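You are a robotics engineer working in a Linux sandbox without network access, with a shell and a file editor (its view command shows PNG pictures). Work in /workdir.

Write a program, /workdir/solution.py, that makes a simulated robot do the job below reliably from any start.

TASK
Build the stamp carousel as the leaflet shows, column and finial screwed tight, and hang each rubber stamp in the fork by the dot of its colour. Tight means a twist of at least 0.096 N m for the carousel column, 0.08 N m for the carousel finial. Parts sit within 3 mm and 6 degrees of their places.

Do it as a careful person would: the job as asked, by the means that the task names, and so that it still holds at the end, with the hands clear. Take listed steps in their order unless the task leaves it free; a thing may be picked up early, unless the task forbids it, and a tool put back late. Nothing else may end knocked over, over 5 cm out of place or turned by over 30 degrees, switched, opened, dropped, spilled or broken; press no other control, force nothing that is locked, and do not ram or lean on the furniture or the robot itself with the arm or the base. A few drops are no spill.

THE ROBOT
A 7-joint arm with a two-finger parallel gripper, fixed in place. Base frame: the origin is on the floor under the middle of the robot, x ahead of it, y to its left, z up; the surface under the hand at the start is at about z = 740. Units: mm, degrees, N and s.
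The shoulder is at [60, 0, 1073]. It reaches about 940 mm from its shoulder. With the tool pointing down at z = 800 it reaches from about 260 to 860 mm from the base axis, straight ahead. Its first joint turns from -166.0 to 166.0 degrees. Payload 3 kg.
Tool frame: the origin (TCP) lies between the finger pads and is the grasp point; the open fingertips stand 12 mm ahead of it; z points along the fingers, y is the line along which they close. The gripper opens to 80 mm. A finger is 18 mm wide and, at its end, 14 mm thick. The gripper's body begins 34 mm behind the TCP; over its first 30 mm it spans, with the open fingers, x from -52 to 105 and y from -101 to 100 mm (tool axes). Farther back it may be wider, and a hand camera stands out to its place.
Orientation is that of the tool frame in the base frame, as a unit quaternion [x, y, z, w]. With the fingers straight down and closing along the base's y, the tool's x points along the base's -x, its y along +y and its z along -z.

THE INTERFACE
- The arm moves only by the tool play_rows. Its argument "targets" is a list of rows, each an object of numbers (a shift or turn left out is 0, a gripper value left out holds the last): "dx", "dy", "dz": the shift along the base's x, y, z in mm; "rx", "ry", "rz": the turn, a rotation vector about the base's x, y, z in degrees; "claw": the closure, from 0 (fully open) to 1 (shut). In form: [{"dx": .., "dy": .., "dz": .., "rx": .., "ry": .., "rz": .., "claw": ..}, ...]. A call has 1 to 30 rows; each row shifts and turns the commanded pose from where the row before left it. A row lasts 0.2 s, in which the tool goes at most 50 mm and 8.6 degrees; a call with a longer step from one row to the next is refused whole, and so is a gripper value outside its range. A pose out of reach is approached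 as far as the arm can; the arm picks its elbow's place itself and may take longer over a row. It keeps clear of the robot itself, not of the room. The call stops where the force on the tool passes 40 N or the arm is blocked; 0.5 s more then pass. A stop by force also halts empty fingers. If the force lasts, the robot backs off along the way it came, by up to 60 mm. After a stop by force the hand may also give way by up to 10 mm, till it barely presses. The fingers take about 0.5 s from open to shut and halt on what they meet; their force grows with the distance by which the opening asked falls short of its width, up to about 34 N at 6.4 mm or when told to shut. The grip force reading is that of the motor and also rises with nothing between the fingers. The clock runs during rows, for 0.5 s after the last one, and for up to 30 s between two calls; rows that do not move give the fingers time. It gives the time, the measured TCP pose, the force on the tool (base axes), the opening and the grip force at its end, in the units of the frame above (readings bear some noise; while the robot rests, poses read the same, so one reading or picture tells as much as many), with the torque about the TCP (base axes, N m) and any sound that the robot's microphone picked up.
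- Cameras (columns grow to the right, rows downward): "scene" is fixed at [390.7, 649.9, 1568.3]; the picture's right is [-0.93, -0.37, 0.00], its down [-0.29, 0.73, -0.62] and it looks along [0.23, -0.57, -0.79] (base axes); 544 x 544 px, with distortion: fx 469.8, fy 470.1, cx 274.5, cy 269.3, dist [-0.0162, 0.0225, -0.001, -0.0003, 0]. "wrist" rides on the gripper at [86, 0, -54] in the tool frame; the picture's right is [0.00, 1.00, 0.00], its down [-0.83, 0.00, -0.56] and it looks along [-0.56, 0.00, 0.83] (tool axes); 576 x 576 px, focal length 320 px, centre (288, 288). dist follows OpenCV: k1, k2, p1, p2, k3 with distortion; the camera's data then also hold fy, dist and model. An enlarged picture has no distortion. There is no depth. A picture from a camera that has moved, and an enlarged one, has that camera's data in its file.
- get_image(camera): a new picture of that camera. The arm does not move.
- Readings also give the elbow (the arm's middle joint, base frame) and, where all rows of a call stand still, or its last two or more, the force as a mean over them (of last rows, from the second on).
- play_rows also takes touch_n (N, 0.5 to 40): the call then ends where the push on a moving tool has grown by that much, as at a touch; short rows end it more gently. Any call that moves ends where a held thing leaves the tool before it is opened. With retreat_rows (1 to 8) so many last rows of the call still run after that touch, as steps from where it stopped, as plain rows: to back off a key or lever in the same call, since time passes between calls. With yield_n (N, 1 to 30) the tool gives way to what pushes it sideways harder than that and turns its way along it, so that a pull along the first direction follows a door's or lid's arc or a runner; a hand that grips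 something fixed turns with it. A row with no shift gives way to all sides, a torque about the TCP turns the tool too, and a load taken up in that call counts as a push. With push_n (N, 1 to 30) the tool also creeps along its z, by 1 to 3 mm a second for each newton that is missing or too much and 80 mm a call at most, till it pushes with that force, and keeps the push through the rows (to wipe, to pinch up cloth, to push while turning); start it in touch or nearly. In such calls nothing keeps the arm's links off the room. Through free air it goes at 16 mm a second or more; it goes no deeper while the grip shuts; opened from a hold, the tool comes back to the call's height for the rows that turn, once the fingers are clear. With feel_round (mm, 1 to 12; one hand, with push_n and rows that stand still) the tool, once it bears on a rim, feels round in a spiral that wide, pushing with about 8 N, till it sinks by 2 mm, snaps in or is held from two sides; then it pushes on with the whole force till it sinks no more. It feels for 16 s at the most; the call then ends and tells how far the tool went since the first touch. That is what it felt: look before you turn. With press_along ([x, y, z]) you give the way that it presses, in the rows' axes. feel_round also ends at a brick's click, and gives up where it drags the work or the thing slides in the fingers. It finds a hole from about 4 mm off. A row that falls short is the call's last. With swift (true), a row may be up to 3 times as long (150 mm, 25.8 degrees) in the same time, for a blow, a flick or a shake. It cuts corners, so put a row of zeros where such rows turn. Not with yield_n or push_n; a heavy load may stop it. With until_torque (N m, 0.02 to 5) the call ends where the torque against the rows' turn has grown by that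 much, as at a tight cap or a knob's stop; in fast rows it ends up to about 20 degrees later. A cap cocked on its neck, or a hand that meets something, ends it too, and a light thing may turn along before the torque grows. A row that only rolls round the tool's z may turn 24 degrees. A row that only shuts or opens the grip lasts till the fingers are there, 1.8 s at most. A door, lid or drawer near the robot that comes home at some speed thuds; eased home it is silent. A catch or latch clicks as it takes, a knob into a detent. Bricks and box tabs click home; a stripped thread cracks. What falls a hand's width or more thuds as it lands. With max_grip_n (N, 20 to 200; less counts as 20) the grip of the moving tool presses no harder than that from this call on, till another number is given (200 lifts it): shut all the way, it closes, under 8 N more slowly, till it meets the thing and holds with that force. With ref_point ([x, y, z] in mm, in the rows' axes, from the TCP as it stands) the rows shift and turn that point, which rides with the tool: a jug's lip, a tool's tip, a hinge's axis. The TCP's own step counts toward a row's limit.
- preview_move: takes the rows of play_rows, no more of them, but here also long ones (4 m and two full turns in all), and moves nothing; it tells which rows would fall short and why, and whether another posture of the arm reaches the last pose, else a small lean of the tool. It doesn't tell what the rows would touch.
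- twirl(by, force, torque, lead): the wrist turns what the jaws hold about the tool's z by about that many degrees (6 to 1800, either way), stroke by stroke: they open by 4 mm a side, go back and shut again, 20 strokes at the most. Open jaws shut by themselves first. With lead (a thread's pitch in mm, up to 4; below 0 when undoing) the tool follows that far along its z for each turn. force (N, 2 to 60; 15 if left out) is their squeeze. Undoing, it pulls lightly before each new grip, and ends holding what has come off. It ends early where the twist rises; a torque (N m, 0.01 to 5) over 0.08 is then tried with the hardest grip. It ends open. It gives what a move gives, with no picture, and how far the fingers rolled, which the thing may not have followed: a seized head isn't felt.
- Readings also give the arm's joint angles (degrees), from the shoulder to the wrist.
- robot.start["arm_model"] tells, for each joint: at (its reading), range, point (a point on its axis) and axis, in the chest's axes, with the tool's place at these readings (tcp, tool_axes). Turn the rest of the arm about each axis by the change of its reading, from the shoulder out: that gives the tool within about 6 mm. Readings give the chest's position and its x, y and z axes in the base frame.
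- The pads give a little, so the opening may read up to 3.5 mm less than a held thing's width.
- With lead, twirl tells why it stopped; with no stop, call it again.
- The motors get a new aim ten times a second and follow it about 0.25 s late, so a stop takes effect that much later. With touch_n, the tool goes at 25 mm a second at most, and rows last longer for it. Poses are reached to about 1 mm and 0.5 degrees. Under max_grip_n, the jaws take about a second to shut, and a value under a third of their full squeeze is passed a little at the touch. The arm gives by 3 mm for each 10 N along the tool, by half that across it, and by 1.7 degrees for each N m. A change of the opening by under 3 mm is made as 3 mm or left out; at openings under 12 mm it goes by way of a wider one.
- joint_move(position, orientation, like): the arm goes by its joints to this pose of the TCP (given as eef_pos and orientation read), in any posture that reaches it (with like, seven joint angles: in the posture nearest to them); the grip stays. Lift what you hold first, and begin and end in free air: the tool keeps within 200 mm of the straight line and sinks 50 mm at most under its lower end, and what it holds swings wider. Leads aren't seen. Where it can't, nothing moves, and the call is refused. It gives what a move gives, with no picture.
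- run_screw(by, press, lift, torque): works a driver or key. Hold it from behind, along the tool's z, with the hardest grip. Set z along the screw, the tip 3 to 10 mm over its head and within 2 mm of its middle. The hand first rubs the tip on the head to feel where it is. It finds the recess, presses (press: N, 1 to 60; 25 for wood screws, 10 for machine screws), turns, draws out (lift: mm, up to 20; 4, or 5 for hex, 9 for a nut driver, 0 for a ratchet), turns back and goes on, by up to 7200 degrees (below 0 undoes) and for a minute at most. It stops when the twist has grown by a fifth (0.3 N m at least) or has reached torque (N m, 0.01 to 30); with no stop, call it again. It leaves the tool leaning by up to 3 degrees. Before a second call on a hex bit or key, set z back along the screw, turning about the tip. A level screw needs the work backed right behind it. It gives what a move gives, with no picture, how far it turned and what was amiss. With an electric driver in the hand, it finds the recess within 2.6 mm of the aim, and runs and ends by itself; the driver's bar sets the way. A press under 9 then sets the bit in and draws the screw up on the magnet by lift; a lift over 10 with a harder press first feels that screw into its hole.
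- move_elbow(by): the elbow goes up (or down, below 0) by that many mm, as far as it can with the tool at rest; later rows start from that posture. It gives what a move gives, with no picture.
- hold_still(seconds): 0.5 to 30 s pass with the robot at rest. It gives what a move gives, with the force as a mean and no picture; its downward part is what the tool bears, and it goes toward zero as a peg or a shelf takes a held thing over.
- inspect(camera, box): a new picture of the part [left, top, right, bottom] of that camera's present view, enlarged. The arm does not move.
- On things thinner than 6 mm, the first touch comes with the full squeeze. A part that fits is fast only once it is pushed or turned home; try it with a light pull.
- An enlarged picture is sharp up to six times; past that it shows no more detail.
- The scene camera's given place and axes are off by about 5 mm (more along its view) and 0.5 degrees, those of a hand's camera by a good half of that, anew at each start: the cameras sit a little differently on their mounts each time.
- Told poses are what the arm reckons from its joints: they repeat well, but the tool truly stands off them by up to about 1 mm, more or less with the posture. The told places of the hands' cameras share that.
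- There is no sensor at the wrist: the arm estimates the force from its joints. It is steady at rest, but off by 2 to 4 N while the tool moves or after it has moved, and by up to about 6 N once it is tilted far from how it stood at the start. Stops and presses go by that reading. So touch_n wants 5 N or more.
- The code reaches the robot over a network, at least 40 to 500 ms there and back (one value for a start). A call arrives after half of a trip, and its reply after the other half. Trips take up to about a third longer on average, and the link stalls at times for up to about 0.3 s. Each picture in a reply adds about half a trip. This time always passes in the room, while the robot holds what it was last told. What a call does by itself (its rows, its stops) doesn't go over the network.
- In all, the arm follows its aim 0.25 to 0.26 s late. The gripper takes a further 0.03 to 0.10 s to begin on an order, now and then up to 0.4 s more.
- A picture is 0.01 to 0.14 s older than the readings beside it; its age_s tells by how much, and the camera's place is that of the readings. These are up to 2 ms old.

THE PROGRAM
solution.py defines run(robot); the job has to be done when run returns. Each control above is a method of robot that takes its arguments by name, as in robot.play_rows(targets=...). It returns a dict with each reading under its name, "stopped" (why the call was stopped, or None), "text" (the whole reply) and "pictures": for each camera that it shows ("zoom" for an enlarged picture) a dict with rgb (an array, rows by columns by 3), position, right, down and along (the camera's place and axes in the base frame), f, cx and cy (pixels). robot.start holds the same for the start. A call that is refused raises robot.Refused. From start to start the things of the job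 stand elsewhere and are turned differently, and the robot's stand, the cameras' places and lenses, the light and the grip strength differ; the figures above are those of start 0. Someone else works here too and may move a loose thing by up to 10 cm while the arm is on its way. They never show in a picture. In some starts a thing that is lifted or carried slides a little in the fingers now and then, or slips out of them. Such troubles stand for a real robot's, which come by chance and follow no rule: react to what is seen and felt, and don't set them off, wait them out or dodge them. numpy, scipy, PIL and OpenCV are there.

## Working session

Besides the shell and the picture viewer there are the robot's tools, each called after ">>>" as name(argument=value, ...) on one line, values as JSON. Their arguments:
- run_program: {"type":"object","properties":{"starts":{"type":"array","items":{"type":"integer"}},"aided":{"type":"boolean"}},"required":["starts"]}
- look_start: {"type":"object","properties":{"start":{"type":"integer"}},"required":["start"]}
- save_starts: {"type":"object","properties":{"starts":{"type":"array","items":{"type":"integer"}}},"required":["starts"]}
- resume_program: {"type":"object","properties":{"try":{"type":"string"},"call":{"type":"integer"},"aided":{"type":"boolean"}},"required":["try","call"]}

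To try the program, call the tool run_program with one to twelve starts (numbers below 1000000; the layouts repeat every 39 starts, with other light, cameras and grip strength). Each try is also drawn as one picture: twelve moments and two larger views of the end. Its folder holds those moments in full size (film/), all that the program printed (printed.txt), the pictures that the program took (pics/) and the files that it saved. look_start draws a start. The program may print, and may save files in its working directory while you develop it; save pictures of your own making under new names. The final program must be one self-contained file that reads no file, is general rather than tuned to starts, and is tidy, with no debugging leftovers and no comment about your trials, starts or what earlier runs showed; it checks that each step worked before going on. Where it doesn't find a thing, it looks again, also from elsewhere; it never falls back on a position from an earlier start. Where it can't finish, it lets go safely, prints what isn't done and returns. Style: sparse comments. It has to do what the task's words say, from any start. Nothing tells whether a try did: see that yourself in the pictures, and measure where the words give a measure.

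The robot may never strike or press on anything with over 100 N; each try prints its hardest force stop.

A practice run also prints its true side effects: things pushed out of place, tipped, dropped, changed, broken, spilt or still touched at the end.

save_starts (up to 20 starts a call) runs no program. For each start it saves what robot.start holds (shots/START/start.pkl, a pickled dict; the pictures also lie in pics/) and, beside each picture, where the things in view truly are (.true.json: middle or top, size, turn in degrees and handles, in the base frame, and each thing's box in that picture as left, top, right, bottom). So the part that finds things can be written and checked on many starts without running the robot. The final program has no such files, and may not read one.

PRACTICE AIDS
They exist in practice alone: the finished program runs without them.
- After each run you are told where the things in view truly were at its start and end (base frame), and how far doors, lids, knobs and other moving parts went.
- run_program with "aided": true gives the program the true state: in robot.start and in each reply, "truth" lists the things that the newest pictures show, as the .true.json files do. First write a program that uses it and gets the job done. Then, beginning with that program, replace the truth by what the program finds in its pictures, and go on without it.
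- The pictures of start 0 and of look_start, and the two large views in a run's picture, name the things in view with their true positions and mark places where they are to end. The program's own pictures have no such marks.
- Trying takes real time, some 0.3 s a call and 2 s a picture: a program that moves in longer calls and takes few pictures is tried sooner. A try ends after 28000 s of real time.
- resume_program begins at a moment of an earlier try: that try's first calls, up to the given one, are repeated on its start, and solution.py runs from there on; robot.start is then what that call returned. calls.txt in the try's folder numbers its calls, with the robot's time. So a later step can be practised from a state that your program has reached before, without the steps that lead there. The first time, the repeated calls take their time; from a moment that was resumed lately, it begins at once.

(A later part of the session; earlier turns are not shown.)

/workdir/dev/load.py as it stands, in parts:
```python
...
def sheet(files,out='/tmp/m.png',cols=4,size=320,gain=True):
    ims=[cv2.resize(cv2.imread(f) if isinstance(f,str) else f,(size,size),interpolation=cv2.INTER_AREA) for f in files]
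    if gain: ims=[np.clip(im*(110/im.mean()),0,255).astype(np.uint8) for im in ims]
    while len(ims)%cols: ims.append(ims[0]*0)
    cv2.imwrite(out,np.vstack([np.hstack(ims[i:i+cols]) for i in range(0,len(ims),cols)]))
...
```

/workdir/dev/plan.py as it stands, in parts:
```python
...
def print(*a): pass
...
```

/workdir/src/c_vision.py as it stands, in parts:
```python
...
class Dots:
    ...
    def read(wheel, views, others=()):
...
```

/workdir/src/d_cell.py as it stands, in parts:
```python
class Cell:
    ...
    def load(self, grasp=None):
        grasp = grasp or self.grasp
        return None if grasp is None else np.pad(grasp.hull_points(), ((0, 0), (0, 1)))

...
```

```bash
cd /workdir && cat src/e_handle.py
```

```text
class Grip(typing.NamedTuple):
    """A way of taking a part: how the hand is turned and leant, and how steeply it comes in."""
    spin: float
    lean: float
    slant: float = 0.0

    def spot(self, part):
        """The height along the part at which it is gripped, and its diameter there."""
        by_shaft = part.kind == "column" and not part.upright and abs(self.lean) < 25
        return (60, 22.7) if by_shaft else GRIPS[part.kind]

    def pose(self, part):
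        height, _ = self.spot(part)
        least = 1.5 + 9 * abs(heading(self.lean)).sum() + (PLATE + 1 if part.kind == "wheel" else 0)
        if part.upright:
            R, pads = part.R @ tool(self.spin - 90, self.lean), part.world(max(height, least) * Z)
        else:
            R, pads = tool(bearing(part.R[:, 2]) + self.spin, self.lean), part.world(height * Z)
            pads[2] = max(pads[2], part.lowest + least)
        return pads - 3 * R[:, 2], R

    def way_out(self, R):
        return 70 * unit(Z - self.slant * unit(flat(R[:, 2])))

    def grasp(self, part):
        p, R = self.pose(part)
        return part.at((part.p - p) @ R, R.T @ part.R)

    @staticmethod
    def choices(part):
        """Groups of grips, the plainest first."""
        if part.upright:
            return [[Grip(spin, lean, slant) for spin in range(-165, 181, 15)]
                    for lean, slant in ((0, 0), (-12, 0), (-22, 0), (-32, 0), (-42, 0), (-52, 0), (25, 0),
                                        (-45, 1), (-60, 4))]
        if part.kind == "collar":
            return []
        return [[Grip(spin, lean, slant) for spin in spins] for spins, lean, slant in (
            ((0,), -45, 0), ((0,), -37, 0), ((0,), -52, 0), ((0,), -45, 1), ((0, 180), 0, 0), ((0, 180), -15, 0),
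            ((0, 180), 15, 0), ((0, 180), -30, 0), ((180,), -45, 0), ((0, 180), 30, 0))]


def any_grip(grip, part, quick=False):
    return True


def plain_grip(grip, part, quick=False):
    return not grip.slant and grip.lean > -35


def righting_grip(grip, part, quick=False):
    """A grip with which the part can be put down upright."""
    return part.upright or (grip.spin == 0 and grip.lean < -44)


class Handler(Scout):
    """Picks parts up, measures them in the hand, puts them down and clears the way to them."""

    def workable(self, p, R, way, width, obstacles, load=None, beneath=(), margin=4):
        """A merit for working at a pose that is entered and left along `way`, or None if that cannot be done."""
        q = self.arm.posture(p, R)
        if q is None or (beneath and self.room(p, R, width, beneath, floor_bonus=2) < 0):
            return None
        room = self.room(p, R, width, obstacles, load, q)
        if room < margin or self.arm.posture(p + way, R) is None:
            return None
        room = min(room, self.slide_room(p, R, way, width, obstacles, load))
        return None if room < margin else min(room, 16) - self.arm.strain(q)

    def grip_merit(self, part, grip, obstacles, margin=4):
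        p, R = grip.pose(part)
        way, points = grip.way_out(R), part.hull_points()
        beneath = [other for other in obstacles if other.kind in ("foot", "wheel") and other.distance(points).min() < 3]
        clear = [other for other in obstacles if other not in beneath]
        merit = self.workable(p, R, way, grip.spot(part)[1] + 16, clear, None, beneath + [part], margin)
        return merit if merit is not None and self.slides_clear([part], way, clear, 0) else None

    def best_grip(self, part, suits, obstacles=None, first=False):
        """The best grip on the part for which `suits(grip, part)` holds, or None."""
        obstacles = self.others(part) if obstacles is None else obstacles
        best = (-np.inf, None)
        for rank, group in enumerate(Grip.choices(part)):
            if best[0] > 8 - 4 * rank:
                break
            for grip in group:
                merit = self.grip_merit(part, grip, obstacles) if suits(grip, part, quick=True) else None
                if merit is not None:
                    merit -= 4 * rank + 8 * part.failed_grips.count(grip) + abs(grip.spin) / 6 * (part.kind == "stamp")
                    if merit > best[0] and suits(grip, part):
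                        best = (merit, grip)
                        if first:
                            return grip
        return best[1]

    def carrying(self, p, R, grasp=None):
        """The tool pose that brings the held part to a pose."""
        grasp = grasp or self.grasp
        tool_R = R @ grasp.R.T
        return p - tool_R @ grasp.p, tool_R

    def track(self):
        self.held.p, self.held.R = self.hand.p + self.hand.R @ self.grasp.p, self.hand.R @ self.grasp.R

    def measure_grasp(self, view=None):
        """Finds how the held part sits in the fingers."""
        self.check()
        self.track()
        hand, part = self.hand, self.held
        spins = [turn(part.R[:, 2], a) for a in (range(-21, 22, 3) if part.kind in ("wheel", "stamp") else (0,))]
        others = [self.wheel] if self.wheel.fitted and part.kind == "stamp" else []
        view, best = view or hand.close_up(part.hull_points(), 8), (0.45, None)
        for span, tips in ((0, ()), (4, range(-12, 13, 4)), (16, range(-32, 33, 4))):
            if span > 4:
                view = hand.close_up(part.hull_points(), 25)
                self.check()
            trial, R = part.at(part.p), view.hand_R
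            if span:
                turns = [turn(R[:, 1], tip) @ spin for tip in tips for spin in spins]
                seek(trial, [view], span, 2, turns, R.T[::2], view.hand_p, others)
            adjust([(trial, [view])], [3, 0.6, 3, 0.7, 4, 2], [3, 2, 1.5, 1, 0.7, 0.6, 0.6], R, others)
            edge, _ = agreement(trial, [view], others)
            print("   grasp", part.name, span, round(edge, 2), (trial.p - part.p) @ R, rotvec(trial.R @ part.R.T) @ R)  #D
            if edge > best[0]:
                best = (edge + 0.03, trial)
            if best[0] > (0.63 if span else 0.8):
                break
        if best[1] is None:
            raise Trouble(f"the {part.name} does not sit in the fingers as it should")
        self.grasp = part.at((best[1].p - hand.p) @ hand.R, hand.R.T @ best[1].R)
        self.track()
        return view

    # Picking up

    def fetch(self, part, suits):
        """Picks a part up with a grip that suits, moving it or what is in its way first if need be."""
        def handy(moved):
            lying_stamp = moved.kind == "stamp" and not moved.upright
            return self.best_grip(moved, righting_grip if lying_stamp else suits, first=True)

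        for _ in range(10):
            self.sight(part)
            grip = self.best_grip(part, suits)
            print("   fetch", part.name, part.p, part.R[:, 2], grip)  #D
            if grip:
                if self.take(part, grip, suits):
                    return
            elif not self.free_up(part, handy):
                break
        raise Trouble(f"the {part.name} cannot be got at")

    def take(self, part, grip, suits=any_grip):
        """Picks the part up. Returns False if a closer look calls for another grip."""
        hand, (height, diameter), (p, R) = self.hand, grip.spot(part), grip.pose(part)
        way = grip.way_out(R)
        part.failed_grips.append(grip)
        self.travel(p + way, R, diameter + 16)
        view = self.refind(part, 8)
        if not view:
            before = part.middle
            self.search([part])
            if part.p is None or norm(part.middle - before) > 8:
                part.failed_grips.pop()
            return False
        if part.kind == "stamp" and not part.label_known:
            read_label(part, view)
        if norm(rotvec(grip.pose(part)[1] @ R.T)) > 30 or not suits(grip, part, quick=True):
            part.failed_grips.pop()
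            return False
        if self.grip_merit(part, grip, self.others(part), margin=2) is None:
            return False
        self.close_on(part, grip, way)
        part.failed_grips.pop()
        self.check(hand.shift(6 * Z, 20) and hand.shift(way, 60))
        view = self.measure_grasp()
        # The fingers centre what they hold, so a sideways offset is the camera's.
        self.camera.mount[0] -= np.clip((part.world(height * Z) - view.hand_p) @ view.hand_R[:, 1], -1, 1)
        return True

    def close_on(self, part, grip, way):
        """Comes down on a part against `way` and shuts the fingers on it."""
        def aim():
            p, R = grip.pose(part)
            return p + max(self.table + 1 - (p + FINGER_SHAPES[0] @ R.T)[:, 2].min(), 0) * Z, R

        hand, opening, (height, diameter) = self.hand, self.hand.width, grip.spot(part)
        p, R = aim()
        self.check(hand.line(p + way, R, 70))
        reached = hand.line(p, R, 25, touch_n=12) and self.refind(part, 3)
        if reached:
            p, R = aim()
            reached = norm(p - hand.aim[0]) < 1.2 or (hand.line(p, R, 20, touch_n=12) and self.refind(part, 3))
        if not (reached and hand.shut_on(diameter)):
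            hand.jaws(opening)
            hand.shift(way, 60)
            raise Trouble(f"the fingers did not close on the {part.name}")
        self.handled += 1
        self.held, self.grasp = part, part.at((part.p - hand.p) @ hand.R, hand.R.T @ part.R)
        self.grasp.p -= self.grasp.world(height * Z)[1] * Y

    # Putting down

    def let_go(self, rise=60):
        hand = self.hand
        self.track()
        hand.jaws(hand.width + 10)
        self.held, self.grasp = None, None
        self.check(hand.shift(20 * Z, 30) and hand.shift((rise - 20) * Z, 80))

    def free_spots(self, part):
        """Places on the table, away from its edge, from the stand and from all else; the nearest first."""
        size = {"wheel": 112, "column": 85}.get(part.kind, 35)
        spots = self.table_spots(range(320, 821, 40), 40, max(size + 25, 110))
        awkward = abs(np.linalg.norm((spots - self.arm.base)[:, :2], axis=1) - 570) > 180
        gaps = np.min([other.distance(spots + 5 * Z) for other in self.others(part)], axis=0) - size
        if self.foot.p is not None and part is not self.wheel:
            gaps = np.minimum(gaps, np.linalg.norm(spots - self.foot.p, axis=1) - size - 160)
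        costs = np.linalg.norm(spots - part.middle, axis=1) / 4 - np.minimum(gaps, 90) + 1000 * awkward
        return [spots[i] for i in np.argsort(costs) if gaps[i] > 22]

    def attitudes(self):
        """Ways in which the held part may be put down, the better first: as it is let go, and as it then rests."""
        kind, held = self.held.kind, DOWN @ self.grasp.R
        for goal in {"column": (X, -X, Z), "wheel": (Z,), "collar": (Z,)}.get(kind, (Z, X, -X)):
            tilt = rotvec(swing(held[:, 2], goal))
            for short in sorted({0, ROCKS.get(kind, 0) * goal[2]}):
                if 0 <= norm(tilt) - short < 63:
                    yield turn(unit(tilt), norm(tilt) - short) @ held, turn(tilt) @ held

    def parking(self, good):
        """A pose on the table that the held part can be brought to, such that `good` holds once it rests."""
        def placed(spot, R):
            trial = self.held.at(np.zeros(3), R)
            return trial.at(spot - flat(trial.middle) - trial.lowest * Z)

        obstacles, load = self.others(), self.load()
        for (attitude, rest), spot in itertools.product(self.attitudes(), self.free_spots(self.held)[:60:3]):
            merits = {}
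            for yaw in range(0, 360, 20):
                trial = placed(spot, turn(Z, yaw) @ attitude)
                pose = self.carrying(trial.p, trial.R)
                merit = self.workable(*pose, 60 * Z, 40, obstacles, load)
                if merit is not None and self.room(*pose, 40, [], floor_bonus=2) > 0:
                    merits[yaw] = merit
            for yaw in sorted(merits, key=merits.get, reverse=True)[:6]:
                if good(placed(spot, turn(Z, yaw) @ rest)):
                    return placed(spot, turn(Z, yaw) @ attitude)
        return None

    def put_down(self, good=bool):
        """Sets the held part down on a free spot, if possible one for which `good` holds."""
        part, hand = self.held, self.hand
        goal = self.parking(good) or self.parking(bool)
        if goal is None:
            raise Trouble(f"there is no room to put the {part.name} down")
        print("   park", part.name, goal.p, goal.R[:, 2])  #D
        self.travel(*self.carrying(goal.p + 30 * Z, goal.R))
        with contextlib.suppress(Trouble):
            self.measure_grasp()
        if part is not self.held:
            raise Trouble(f"the {part.name} slipped out of the fingers")
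        hand.line(*self.carrying(goal.p + 8 * Z, goal.R), 40)
        hand.line(*self.carrying(goal.p - 0.7 * Z, goal.R), 8, touch_n=7)
        self.check()
        self.let_go()
        part.p, part.R, part.label_known = goal.p, goal.R, False
        if part.R[2, 2] < 0.9995:
            self.search([part])

    def release(self):
        """Sets a held part down, right where it is if there is no better way."""
        with contextlib.suppress(Trouble):
            self.put_down()
        if self.held:
            part = self.held
            self.track()
            self.hand.shift((self.table - 3 - part.lowest) * Z, 25, touch_n=7)
            self.let_go()
            part.forget()

    # Clearing the way

    def free_up(self, part, good):
        """Moves a part, or else what keeps the hand from it. Returns False if there is no way to."""
        def reachable(obstacles):
            return self.best_grip(part, any_grip, obstacles, first=True) or self.topple_plan(part, obstacles)

        return (self.relay(part, good) or self.make_room(part, reachable)
                or self.drag(part) or self.make_room(part, lambda obstacles: self.drag_plan(part, obstacles)))

    def relay(self, part, good=bool):
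        """Moves a part to a place for which `good` holds. Returns False if there is no grip on it."""
        if part.form == "collar on edge":
            return self.topple(part)
        grip = self.best_grip(part, righting_grip) or (not part.upright and self.best_grip(part, any_grip))
        print("   relay", part.name, grip)  #D
        if grip and self.take(part, grip):
            self.put_down(good)
            if not part.upright:
                part.failed_grips.append(grip)
        return bool(grip)

    def make_room(self, part, free):
        """Moves a neighbour, the wheel or the stand so that `free(obstacles)` comes true. False if there is no way."""
        def without(group):
            return self.others(part, *group, *(self.assembly if stand in group else ()))

        def clear(other, rest):
            if other is not stand:
                return self.relay(other, lambda moved: free(rest + [moved]))
            if self.wheel.fitted and not self.finial.fitted:
                self.take_off_wheel()
            return self.shift_stand(lambda moved: free(rest + moved))

        stand = self.foot if self.column.fitted and part.lowest < self.table + 25 else None
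        near = [other for other in self.loose if other is not part and norm(other.middle - part.middle) < 300]
        near = sorted(near, key=lambda other: norm(other.middle - part.middle))[:4] + [stand] * bool(stand)
        if not free(without(near)):
            return False
        groups, enough = [group for count in range(1, 6) for group in itertools.combinations(near, count)], []
        for group in sorted(groups, key=lambda group: stand in group):
            rest = without(group)
            if not any(fewer <= set(group) for fewer in enough) and free(rest):
                enough.append(set(group))
                print("   make room", part.name, [other.name for other in group])  #D
                if any(clear(other, rest) for other in group):
                    return True
        return False

    def take_off_wheel(self):
        for part in (self.collar, self.wheel):
            if part.fitted:
                part.fitted = False
                self.relay(part)
        raise Trouble("the wheel had to come off again")

    def topple_plan(self, part, obstacles):
        """How to nudge a collar that stands on its edge: the tool's pose and the shift, or None."""
        ways = itertools.product((0, -20, -40), range(0, 360, 45), (1, -1)) if part.form == "collar on edge" else ()
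        for lean, spin, side in ways:
            R, by = tool(bearing(part.p - self.arm.base) + spin, lean), 28 * side * unit(flat(part.R[:, 2]))
            p = part.middle + 4 * Z - by - R @ [-9 * (lean < 0), 0, 12]
            if all(self.workable(end, R, 70 * Z, 0, around) is not None
                   for end, around in ((p, obstacles + [part]), (p + by, obstacles))):
                return p, R, by
        return None

    def topple(self, part):
        """Lays a collar flat. Returns False if there is no way to."""
        hand, plan = self.hand, self.topple_plan(part, self.others(part))
        print("   topple", plan and plan[2])  #D
        if plan:
            p, R, by = plan
            self.travel(p + 70 * Z, R, 0)
            if hand.line(p, R, 25, touch_n=10):
                hand.shift(by, 15, touch_n=10)
            self.check(hand.shift(70 * Z, 60))
            self.search([part])
        return bool(plan)

    def drag_plan(self, part, obstacles):
        """How to draw a part to a better place under the fingertips: the tool's pose and the shift, or None."""
        def comfort(by):
            point = part.middle + by
            reach, gaps = norm(flat(point - self.arm.base)), [other.distance(point[None])[0] for other in obstacles]
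            return min(gaps + [self.inland(point), 110]) - max(reach - 780, 420 - reach, 0) - norm(by) / 5

        height, diameter = Grip(0, 0).spot(part)
        top = 2 * part.middle - part.p if part.upright else part.world(height * Z) + diameter / 2 * Z
        spots = part.world(ring(84, PLATE, 10)) if part is self.wheel else [top]
        shifts = [length * heading(angle) for length in (45, 90) for angle in range(0, 360, 20)]
        for by in sorted(shifts, key=comfort, reverse=True):
            if part.lowest > self.table + 25 or comfort(by) < comfort(0) + 10:
                break
            if self.slides_clear([part], by, obstacles):
                spot = max(spots, key=lambda point: point @ by)
                for lean, spin in itertools.product((0, -15, -30, -45), (0, -45, 45, -90, 90, 180)):
                    R = tool(bearing(by) + spin, lean)
                    p = spot - R @ [-9 * (lean < 0), 0, 12]
                    if (self.slide_room(p, R, by, 0, obstacles) > 6
                            and all(self.workable(end, R, 70 * Z, 0, obstacles) is not None for end in (p, p + by))):
                        return p, R, by
        return None

    def drag(self, part):
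        """Draws a part that cannot be gripped along the table. Returns False if there is no way to."""
        hand, plan = self.hand, self.drag_plan(part, self.others(part))
        if plan is None:
            return False
        p, R, by = plan
        self.travel(p + 70 * Z, R, 0)
        self.check(hand.line(p + 20 * Z, R, 70))
        hand.line(p - 3 * Z, R, 15, touch_n=7)
        count = int(norm(by) / 5)
        rows = [{}] * 4 + [{"dx": by[0] / count, "dy": by[1] / count}] * count
        hand.call("play_rows", targets=rows, push_n=12, press_along=[0, 0, -1])
        print("   dragged", part.name, by, hand.p - p, hand.force, hand.stopped)  #D
        self.check(hand.shift(80 * Z, 60))
        part.p = part.p + by
        self.search([part])
        return True

    @property
    def stand_top(self):
        return self.finial if self.finial.fitted else self.column

    def stand_hold(self, by):
        """The tool's pose for carrying the stand by its top along `by`, or None."""
        p = self.seat(self.stand_top)[0] + (GRIPS[self.stand_top.kind][0] + 5) * Z
        obstacles = self.others(*self.assembly)
        if self.slides_clear(self.assembly, by, obstacles):
            for R in (tool(self.front + 180 + spin) for spin in (0, 45, -45, 90, -90)):
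                if all(self.workable(p + share * by, R, 50 * Z, 40, obstacles) is not None for share in (0, 0.5, 1)):
                    return p, R
        return None

    def shift_stand(self, good):
        """Moves the stand to a place where `good` holds for its parts. Returns False if there is none."""
        def cost(by):
            centre = self.foot.p + by
            reach = norm(flat(centre - self.arm.base))
            crowd = sum(max(190 - other.distance(centre[None] + 60 * Z)[0], 0) for other in self.others(*self.assembly))
            return norm(by) + 2 * crowd + 3 * max(reach - 700, 540 - reach, 0)

        shifts = [length * heading(angle) for length in (60, 100, 140, 180) for angle in range(0, 360, 20)]
        for by in sorted(shifts, key=cost):
            if (self.inland(self.foot.p + by) > 130 and self.stand_hold(by)
                    and good([part.at(part.p + by) for part in self.assembly])):
                self.move_stand(self.foot.p + by)
                return True
        return False

    def move_stand(self, goal):
        """Carries the stand, just off the table, to a place."""
        hand, diameter = self.hand, GRIPS[self.stand_top.kind][1]
        self.find_stand()
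        for _ in range(4):
            by = flat(goal - self.foot.p)
            hold = self.stand_hold(by)
            if hold is None:
                break
            p, R = hold
            self.travel(p + 45 * Z, R, diameter + 18)
            if hand.line(p, R, 25, touch_n=12) and hand.shut_on(diameter):
                self.bear_stand(by)
                self.centre_stand(self.foot.at(flat(hand.p)))
            hand.jaws(diameter + 18)
            self.check(hand.shift(60 * Z, 60))
            self.find_stand()
            if norm(goal - self.foot.p) < 12:
                return
        raise Trouble("the stand cannot be moved")

    def bear_stand(self, by):
        """Shifts the gripped stand in short steps, and stops once its weight is no longer felt."""
        hand, count = self.hand, 1 + int(norm(by) / 14)
        bare = hand.force[2]
        for step in [10 * Z] + [by / count] * count:
            if not hand.shift(step, 20) or hand.force[2] > bare - 5:
                hand.shift(-flat(step) / 2, 20)
                break
        print("   stand borne", by, bare, hand.force, hand.width, hand.stopped)  #D
        hand.shift(-10 * Z, 6, touch_n=max(bare - hand.force[2], 0) + 6)
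```

```bash
cd /workdir && export OMP_NUM_THREADS=1 && python - <<'E'
exec(open('dev/load.py').read())
d='runs/053_start161/pics/'
fs=[d+f for f in ('337_wrist.png','342_zoom.png','347_zoom.png','354_zoom.png','373_wrist.png','376_wrist.png','379_wrist.png','382_wrist.png')]
for f in fs:
    j=json.load(open(f[:-4]+'.json')); print(f[-14:], np.round(j['position']), np.round(j['along'],2), j['f'])
sheet(fs)
E
cat src/d_cell.py
```

```text
/337_wrist.png [ 541.  504. 1025.] [ 0.39  0.4  -0.83] 320.2
s/342_zoom.png [694. 655. 909.] [-0.16 -0.14 -0.98] 1487.3
s/347_zoom.png [695. 653. 838.] [-0.17 -0.13 -0.98] 895.3
s/354_zoom.png [ 612.  276. 1023.] [ 0.31 -0.47 -0.83] 614.7
/373_wrist.png [ 542.  504. 1025.] [ 0.39  0.41 -0.83] 320.2
/376_wrist.png [ 515.  579. 1084.] [ 0.56 -0.08 -0.82] 320.2
/379_wrist.png [ 541.  505. 1084.] [ 0.39  0.41 -0.83] 320.2
/382_wrist.png [ 618.  482. 1085.] [-0.11  0.55 -0.83] 320.2


class Cell:
    """The table, what stands on it, and safe ways of moving among it."""

    def __init__(self, robot):
        self.hand = Hand(robot)
        self.arm, self.camera = self.hand.arm, self.hand.camera
        self.table, self.top, self.walls = 740.0, None, np.zeros((0, 3))
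        self.leaflet, self.wheel, self.foot, self.column, self.finial, self.collar = (
            Part(kind) for kind in ("leaflet", "wheel", "foot", "column", "finial", "collar"))
        self.stamps = [Part("stamp", colour) for colour in PAINTS]
        self.parts = [self.leaflet, self.wheel, self.foot, self.column, *self.stamps, self.finial, self.collar]
        self.held, self.grasp, self.dots = None, None, None
        self.handled, self.blocked = 0, []

    def others(self, *but):
        names = {part.name for part in (*but, self.held) if part}
        return [part for part in self.parts if part.p is not None and part.name not in names]

    @property
    def assembly(self):
        return [self.foot] + [part for part in self.parts if part.fitted]

    @property
    def loose(self):
        return self.others(self.leaflet, *self.assembly)

    @property
    def front(self):
        return bearing(self.arm.base - self.foot.p)

    def seat(self, part):
        """Where a part's underside belongs, and the top of the pin that it goes over."""
        height = {"column": 0, "wheel": FLANGE_TOP, "collar": FLANGE_TOP + HUB_TOP, "finial": SPINDLE_TOP}[part.kind]
        pin = STUD_TOP if part.kind == "column" else BOSS_TOP + COLUMN_LENGTH
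        return self.foot.p + (BOSS_TOP + height) * Z, self.foot.p + pin * Z

    def fork(self, stamp, radius=SEAT_RADIUS, lift=0.0):
        """The pose of a stamp in line with its fork, label outward."""
        wheel, angle = self.wheel, self.dots.angles[stamp.colour]
        return wheel.world(radius * heading(angle) + (PLATE - KNOB_BASE + lift) * Z), wheel.R @ turn(Z, angle - 90)

    def centre_stand(self, seen):
        """Brings all of the assembly into line with a part of it that was seen."""
        if seen.kind == "wheel":
            self.wheel.p, self.wheel.R = seen.p, seen.R
        for part in self.assembly:
            if part.kind == "stamp":
                part.p, part.R = self.fork(part)
            else:
                part.p = flat(seen.p) + part.p[2] * Z

    def inland(self, point):
        """How far a point is inside the table's edge."""
        return cv2.pointPolygonTest(self.top, (float(point[0]), float(point[1])), True)

    def table_spots(self, radii, spacing, margin):
        spots = [self.arm.base + radius * heading(azimuth) + self.table * Z for radius in radii
                 for azimuth in np.arange(-120, 121, np.degrees(spacing / radius))]
        return np.array([spot for spot in spots if self.inland(spot) > margin])

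    # Clearances

    def gap(self, balls, obstacles, floor_bonus=0.0):
        least = (balls[:, 2] - balls[:, 3]).min() - self.table + floor_bonus
        least = (self.walls[:, 2] - balls[:, :2] @ self.walls[:, :2].T - balls[:, 3:]).min(initial=least)
        for part in obstacles:
            size = {"leaflet": 330, "wheel": 110, "column": 80, "foot": 70}.get(part.kind, 45)
            near = balls[np.linalg.norm(balls[:, :3] - part.middle, axis=1) - balls[:, 3] - size < min(least, 40)]
            if len(near):
                least = min(least, (part.distance(near[:, :3]) - near[:, 3]).min())
        return least

    def room(self, p, R, width, obstacles, load=None, q=None, floor_bonus=15):
        """The least gap between the obstacles and the hand, its load (in the tool frame) and the arm."""
        fingers = FINGER_BALLS + [0, width / 2, 0, 0]
        tips = np.vstack([fingers, fingers * [1, -1, 1, 1]] + ([] if load is None else [load]))
        tips, body = (np.c_[p + balls[:, :3] @ R.T, balls[:, 3]] for balls in (tips, HAND_BALLS))
        if q is not None:
            body = np.vstack([body, self.arm.balls(q)])
        return min(self.gap(tips, obstacles, floor_bonus), self.gap(body, obstacles))

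    def load(self, grasp=None):
        grasp = grasp or self.grasp
        return None if grasp is None else np.pad(grasp.hull_points(), ((0, 0), (0, 1)))

    def slide_room(self, p, R, by, width, obstacles, load=None):
        count = 2 + int(norm(by) / 18)
        return min(self.room(p + s * by, R, width, obstacles, load) for s in np.linspace(0, 1, count))

    @staticmethod
    def slides_clear(parts, by, obstacles, margin=8):
        """Whether parts can be shifted without coming within `margin` of an obstacle, or nearer than they are."""
        points = np.vstack([part.hull_points() for part in parts])
        for other in obstacles:
            gaps = [other.distance(points + s * by).min() for s in np.linspace(0, 1, 2 + int(norm(by) / 10))]
            if min(gaps) < min(margin, gaps[0] - 1.5):
                return False
        return True

    # Moving

    def travel(self, p, R, opening=None):
        """Goes to a pose; with a load, over clear table as far as may be."""
        goal_q = self.arm.posture(p, R)
        if goal_q is None:
            raise NoWay("the pose is out of reach")
        if opening is not None:
            self.hand.jaws(opening)
        via = self.detour(p) if self.held else None
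        if via is not None:
            there, on = norm(flat(via - self.hand.p)), norm(flat(p - via))
            via_R = self.arm.forward((on * self.hand.q + there * goal_q) / (there + on))[1]
            via = via + (CLEAR_HEIGHT + 14 - min((self.load()[:, :3] @ via_R.T)[:, 2].min(), -40)) * Z
            print("   via", via)  #D
            with contextlib.suppress(NoWay):
                self.cross(via, via_R, least=25)
        self.cross(p, R)

    def detour(self, goal):
        """A point to go by so that the load passes over less that it could fall on or off, or None."""
        size = RIM_RADIUS if self.held is self.wheel else 20
        things = np.array([flat(part.middle) for part in self.loose] + [flat(self.arm.base)])
        keep_off = size + (150 if self.wheel.fitted else 70)

        def risk(a, b):
            spots = np.linspace(flat(a), flat(b), 16)
            hazard = 1 + 2 * (np.linalg.norm(spots[:, None] - things, axis=2) < size + 35).sum(1)
            hazard += 10 * (np.linalg.norm(spots - flat(self.foot.p), axis=1) < keep_off)
            hazard += [10 * (self.inland(spot) < 80) for spot in spots]
            return hazard.mean() * norm(flat(b - a))

        start = self.hand.p
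        via = min(self.table_spots(range(380, 781, 50), 50, 80), key=lambda spot: risk(start, spot) + risk(spot, goal))
        return via if risk(start, via) + risk(via, goal) + 250 < risk(start, goal) else None

    def cross(self, p, R, least=1):
        """Goes up as far as needed, across by the joints, and down to the pose."""
        hand, obstacles, load = self.hand, self.others(), self.load()
        start_p, start_R = hand.aim
        goal_q = self.arm.posture(p, R)
        if goal_q is None:
            raise NoWay("the pose is out of reach")
        if self.room(p, R, hand.width, obstacles, load, goal_q) < least:
            raise NoWay("there is no room for the hand there")
        margins = self.margins([(hand.aim, hand.q), ((p, R), goal_q)], obstacles, load)
        heights = [0] + [h for h in self.table + np.arange(100, 480, 30) if h > min(start_p[2], p[2]) + 10]
        for height, back in itertools.product(heights, (0, 70)):
            ups = [max(height - end[2], 0) * Z for end in (start_p, p)]
            ups = [up - back * unit(flat(end - self.arm.base)) * (norm(up) > 0) for up, end in zip(ups, (start_p, p))]
            from_q = self.arm.solve(start_p + ups[0], start_R, hand.q) if norm(ups[0]) else hand.q
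            to_q = self.arm.solve(p + ups[1], R, goal_q)
            if from_q is None or to_q is None:
                continue
            clear = all(self.slide_room(*end, up, hand.width, group, load) >= min(margin, 4)
                        for end, up in zip((hand.aim, (p, R)), ups) for margin, group in margins.items())
            legs = clear and self.legs(from_q, to_q, margins, load)
            if not legs:
                continue
            arrived = not norm(ups[0]) or hand.shift(ups[0])
            for q in legs[:-1]:
                arrived = arrived and hand.joints(*self.arm.forward(q)[:2], q)
            arrived = arrived and hand.joints(p + ups[1], R, to_q)
            self.check(arrived and (not norm(ups[1]) or hand.line(p, R)))
            return
        raise NoWay("no clear way leads to the pose")

    def margins(self, ends, obstacles, load):
        """The obstacles, grouped by the gap to keep: 20 mm, or a little less than there is at an end of the way."""
        groups = {}
        for other in obstacles:
            gap = min(self.room(*pose, self.hand.width, [other], load, q) for pose, q in ends)
            groups.setdefault(min(gap - 3, 20), []).append(other)
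        return groups

    def legs(self, from_q, to_q, margins, load):
        """The postures to pass through on a straight way in joint space, or None if it is not clear."""
        path = np.linspace(from_q, to_q, 3 + int((abs(to_q - from_q) * LEVERS).max() / 4))
        poses = [self.arm.forward(q)[:2] for q in path]
        tips = np.vstack([cuboid((0,), (-50, 50), (12,))] + ([] if load is None else [load[:, :3]]))
        if min((p + tips @ R.T)[:, 2].min() for p, R in poses) < self.table + CLEAR_HEIGHT:
            return None
        if any(self.room(*pose, self.hand.width, group, load, q) < margin
               for pose, q in zip(poses, path) for margin, group in margins.items()):
            return None
        spots = np.array([p for p, _ in poses])
        stray = np.linalg.norm(spots - np.linspace(spots[0], spots[-1], len(spots)), axis=1).max()
        sag = min(spots[0, 2], spots[-1, 2]) - spots[:, 2].min()
        return list(np.linspace(from_q, to_q, 2 + int(max(stray / 120, sag / 30)))[1:])

    def reach_any(self, poses):
        """Goes to the first of the poses that can be reached, and takes empty fingers out of the camera's way."""
        for p, R in poses:
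            if self.room(p, R, 80, self.others()) > 25:
                with contextlib.suppress(NoWay):
                    self.travel(p, R)
                    if not self.held and self.hand.width < 75:
                        self.hand.jaws(80)
                    return True
        return False

    def check(self, arrived=True):
        """Raises if the load is gone or a move was cut short."""
        if self.held and self.hand.width < 3:
            lost, self.held, self.grasp = self.held, None, None
            lost.forget(self.hand.p)
            raise Trouble(f"the {lost.name} slipped out of the fingers")
        if not arrived:
            raise Trouble(f"a move was cut short: {self.hand.stopped or 'it fell short'}")


class Scout(Cell):
    """Takes pictures and keeps track of where the parts are."""

    def survey(self, sideways=0.0, taken=()):
        """Pictures of all of the table that lies within reach, apart from those already taken."""
        views, skip = [], [view.hand_p for view in taken] + self.blocked
        azimuths = np.arange(-130, 131, 26) + sideways
        near = [(a, 440, 390, -8) for a in azimuths if self.inland(self.arm.base + 620 * heading(a)) > 60]
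        far = [(a, 640, 335, -14) for a in azimuths + 13 if self.inland(self.arm.base + 830 * heading(a)) > 60]
        if near and abs(self.hand.q[0] - near[0][0]) > abs(self.hand.q[0] - near[-1][0]):
            near, far = near[::-1], far[::-1]
        for azimuth, radius, height, lean in near + far[::-1]:
            p = self.arm.base + radius * heading(azimuth) + (self.table + height) * Z
            try:
                if all(norm(p - other) > 160 for other in skip) and self.reach_any([(p, tool(azimuth, lean))]):
                    views.append(self.hand.picture())
            except Trouble:
                self.blocked.append(p)
                raise
        return views

    def trace_table(self, views):
        """Finds the table top in the pictures. A wall may stand behind any edge but those next to the robot."""
        self.camera.balance(views)
        self.top = Chart(views, self.table, (-500, -1100), (1300, 1100)).top()
        normals = np.array([unit(side[::-1] * [1, -1]) for side in np.roll(self.top, -1, 0) - self.top])
        offsets = (normals * self.top).sum(1)
        self.walls = np.c_[normals, offsets + WALL_GAP][offsets - normals @ self.arm.base[:2] > 250]

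    def explore(self, sideways):
        """Surveys the table, going only as far as the pictures have shown it to reach."""
        views = []
        while more := self.survey(sideways, views):
            views += more
            self.trace_table(views)
            print("   explored", len(views), cv2.contourArea(self.top) / 1e6, len(self.walls))  #D
        return views

    def overlook(self, point, side=0.0, height=230.0):
        """A picture of the table round a point, or none."""
        outward = bearing(point - self.arm.base)
        poses = ((flat(point) + (self.table + up) * Z - back * heading(outward), tool(outward + side, lean))
                 for up in (height, height + 80) for back, lean in ((20, -8), (70, 0), (130, 0), (190, 10), (260, 20)))
        return [self.hand.picture()] if self.reach_any(poses) else []

    def peer_under(self):
        """Pictures of what lies under the mounted wheel."""
        views = []
        for side in (-110, -55, 0, 55, 110, 180):
            away, R = heading(self.front + side), tool(self.front + side + 180)
            places = (self.foot.p + out * away + up * Z for out, up in ((165, 170), (120, 230), (70, 250)))
            if self.reach_any((p, R) for p in places):
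                views.append(self.hand.picture())
        return views

    def views_around(self, part):
        views, outward = [], bearing(part.p - self.arm.base)
        reach = norm(flat(part.p - self.arm.base))
        for side, height, lean in ((0, 300, 0), (-70, 210, 10), (0, 170, 28), (70, 210, 10), (150, 220, -25)):
            p = part.p + height * Z - 0.4 * height * heading(outward + side) * np.tan(np.radians(lean + 15))
            if self.reach_any((p - back * heading(outward), tool(outward + side, lean))
                              for back in max(reach - 780, 0) + np.array([0, 50, 100])):
                views.append(self.hand.close_up(part.world(ring(DOT_RADIUS + 10, 10))))
        return views

    def chart(self, views, floor, top, screens=()):
        return Chart(views, floor, top.min(0) - 60, top.max(0) + 60, screens)

    def first_look(self):
        self.trace_table([View(self.hand.robot.start["pictures"]["wrist"], self.camera, self.hand.width)])
        for sideways in (0, 13, 6):
            views = self.explore(sideways)
            found = self.chart(views, self.table, self.top).find(self.wheel, [], self.top, least=0.25, props=False)
            if found:
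                break
        else:
            raise Trouble("the wheel is not to be seen")
        self.wheel.p, self.wheel.R = found.p, found.R
        self.calibrate(views, [8, 6, 4, 3, 2, 2, 1, 1])
        self.locate(self.parts, views, props=False)
        close = self.views_around(self.wheel)
        self.calibrate(views + close, [4, 3, 2, 1.5, 1, 0.7, 0.6, 0.6])
        for part in self.others(self.wheel):
            settle(part, views, 5, others=self.others(part, self.leaflet))
        self.dots = Dots(self.wheel, close + views)
        self.search([part for part in self.parts if part.p is None])

    def calibrate(self, views, reaches):
        """Finds from the wheel how the camera sits on the hand and how high the table is."""
        play = [4, 4, 5, 0.4, 0.4, 0.4, 1]
        rise = adjust([(self.wheel, views)], [9, 9, 0, 0, 0, 9], reaches, camera=self.camera, play=play)
        self.table += rise
        for part in self.others(self.wheel):
            part.p = part.p + rise * Z

    def locate(self, parts, views, least=0.5, props=True):
        """Finds parts in the pictures: on the table or, failing that, on the mounted wheel."""
        screens = [points for part in self.assembly[1:] for _, points in part.pieces()]
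        floors = [(self.table, self.top, screens)]
        if self.wheel.fitted:
            rim = self.wheel.world(ring(RIM_RADIUS, PLATE, 24))
            screens.append(rim)
            floors.append((rim[:, 2].mean(), np.float32(rim[:, :2]), ()))
        for part in parts:
            part.forget()
        for floor, top, screens in floors:
            chart = self.chart(views, floor, top, screens)
            for part in parts:
                if part.p is None and (floor == self.table or part.kind in ("collar", "finial")):
                    found = chart.find(part, self.others(), top, least, props and part not in (self.leaflet, self.foot))
                    if found:
                        part.p, part.R = found.p, found.R
                        if part is self.wheel and self.dots:
                            self.dots.align(part, views)
                    print("   locate", part.name, part.p, part.R[:, 2])  #D

    def search(self, parts):
        """Looks for parts that are not where they were: near there first, then all over the table."""
        for part in parts:
            part.forget()
        near, views = next((part.lost_near for part in parts if part.lost_near is not None), None), []
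        looks = [self.survey, lambda: self.survey(13)]
        if self.wheel.fitted:
            looks.insert(0, self.peer_under)
        if near is not None:
            looks.insert(0, lambda: [view for side in (-55, 0, 55) for view in self.overlook(near, side, 290)])
        for look in looks:
            if all(part.p is not None for part in parts):
                return
            views += look()
            parts += [part for part in self.astray(views) if part not in parts]
            if views:
                missing = [part for part in self.parts if part in parts and part.p is None]
                self.locate(missing, views, 0.5 if look is looks[-1] else 0.6)
        for part in parts:
            part.lost_near = None

    def find_lost(self):
        """Looks for all that has gone missing since the last search: it could lie in the hand's way."""
        self.search([part for part in self.parts if part.p is None and part.lost_near is not None])

    def astray(self, views):
        """Forgets and returns the loose parts that the pictures ought to show in their places, but do not."""
        astray = []
        for part in self.loose:
            others = self.others(part, self.leaflet)
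            showing = [view for view in views if view.holds(view.project(part.hull_points()), 15).all()
                       and len(outline(view, part, others)[0]) > 0.7 * len(outline(view, part)[0]) > 20]
            if showing:
                edge, colour = settle(part.at(part.p), showing, 4, others=others)
                if edge < 0.4 or (edge < 0.7 and colour < 0.2):
                    astray.append(part)
                    print("   astray", part.name, edge, colour)  #D
        for part in astray:
            part.forget()
        return astray

    def sight(self, part):
        """Makes sure of where a part and its neighbours are."""
        for _ in range(3):
            missing = [part] if part.p is None else self.astray(self.overlook(part.p))
            self.search(missing)
            if part.p is None:
                raise Trouble(f"the {part.name} is not to be seen")
            if part not in missing:
                return

    def refind(self, part, span):
        """Takes a close look at a part. Returns the picture, or None if the part is not within `span`."""
        view = self.hand.close_up(part.hull_points(), span + 6)
        others = self.others(part, self.leaflet)
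        if span < 4 and len(outline(view, part, others)[0]) < 15:  # hidden from here, but seen a moment ago
            return view
        trial, yaws = part.at(part.p), (-12, -6, 0, 6, 12) if part.kind == "stamp" and span > 4 else (0,)
        edge, colour = settle(trial, [view], span, yaws, others)
        if part is self.wheel:
            edge, colour = settle_wheel(trial, [view], (edge, colour), others)
        print("   refind", part.name, round(edge, 2), round(colour, 2), trial.p, trial.p - part.p)  #D
        if edge < (0.42 if colour > 0.1 else 0.48):
            return None
        part.p, part.R = trial.p, trial.R
        return view

    # The stand

    def stand_views(self, points):
        """Close-ups of the stand from all round."""
        near = [part for part in self.others(self.leaflet) if norm(flat(part.middle - self.foot.p)) < 130]
        top = max([part.hull_points()[:, 2].max() for part in near] + [self.table + 82])
        views = []
        for side in (-75, 45, 165):
            R = tool(self.front + 180 + side)
            if self.reach_any((flat(self.foot.p) + (top + up) * Z, R) for up in (50, 90)):
                views.append(self.hand.close_up(points))
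        if len(views) < 2:
            raise Trouble("the stand cannot be looked at")
        return views

    def look_at(self, part, span=6, tip=0.2):
        """The pose of a part of the stand, or None if it is not within `span` of its place."""
        points = {"wheel": ring(DOT_RADIUS + 10, 10), "column": ring(18, 50) + [COLUMN_LENGTH * Z]}.get(part.kind)
        views, trial = self.stand_views(part.world(points) if points else part.hull_points()), part.at(part.p)
        above = [other for other in self.others(part, self.leaflet)
                 if other.middle[2] > part.middle[2] or (other.kind == "stamp" and other.fitted)]
        yaws = range(-15, 19, 3) if part is self.wheel else (0,)
        seek(trial, views, span, span / 6, [turn(Z, yaw) for yaw in yaws], others=above)
        mount = self.camera.mount  # views from all round agree only if its sideways offset is fitted too
        adjust([(trial, views)], [3, 3, 4, tip, tip, 8], [4, 4, 3, 3, 2, 2, 1.5, 1.5, 1, 0.7, 0.6, 0.6],
               others=above, camera=self.camera, play=[4, 0, 0, 0, 0, 0, 0])
        edge, _ = agreement(trial, views, above)
        print("   look", part.name, round(edge, 2), trial.p, trial.p - part.p, trial.R[:, 2], round((self.camera.mount - mount)[0], 2))  #D
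        self.camera.mount = mount
        if edge < (0.62 if part in (self.collar, self.finial) else 0.5):
            return None
        if part is self.wheel:
            self.dots.align(trial, views, above)
        return trial

    def seek_stand(self):
        """Looks all over the table for a stand that is not where it was."""
        part, floor = (self.wheel, self.wheel.p[2]) if self.wheel.fitted else (self.foot, self.table)
        for sideways in (0, 13):
            found = self.chart(self.survey(sideways), floor, self.top).find(part, self.loose, self.top, props=False)
            if found:
                if part.p is None:
                    part.p = found.p
                return self.centre_stand(found)
        raise Trouble("the stand is not to be seen")

    def find_stand(self):
        """Measures where the axis of the stand is."""
        part = self.wheel if self.wheel.fitted else self.column if self.column.fitted else self.foot
        for span in (8, 24, 10):
            if self.foot.p is None or span == 10:
                self.seek_stand()
            seen = self.look_at(part, span, 1 if part is self.wheel else 0.1)
            if seen:
                return self.centre_stand(seen)
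        raise Trouble("the stand is not to be seen")
```

View /tmp/m.png

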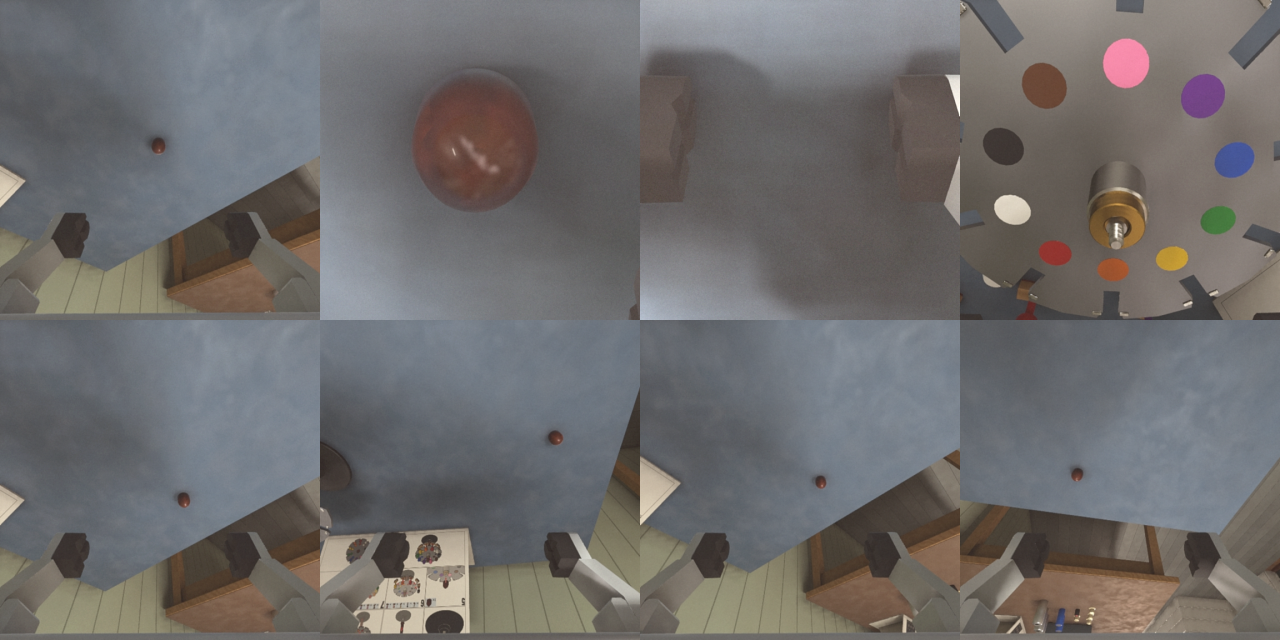

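>>> save_starts(starts=[161])

```text
shots/161: start.pkl, pics/000_scene.true.json, pics/000_wrist.true.json
```

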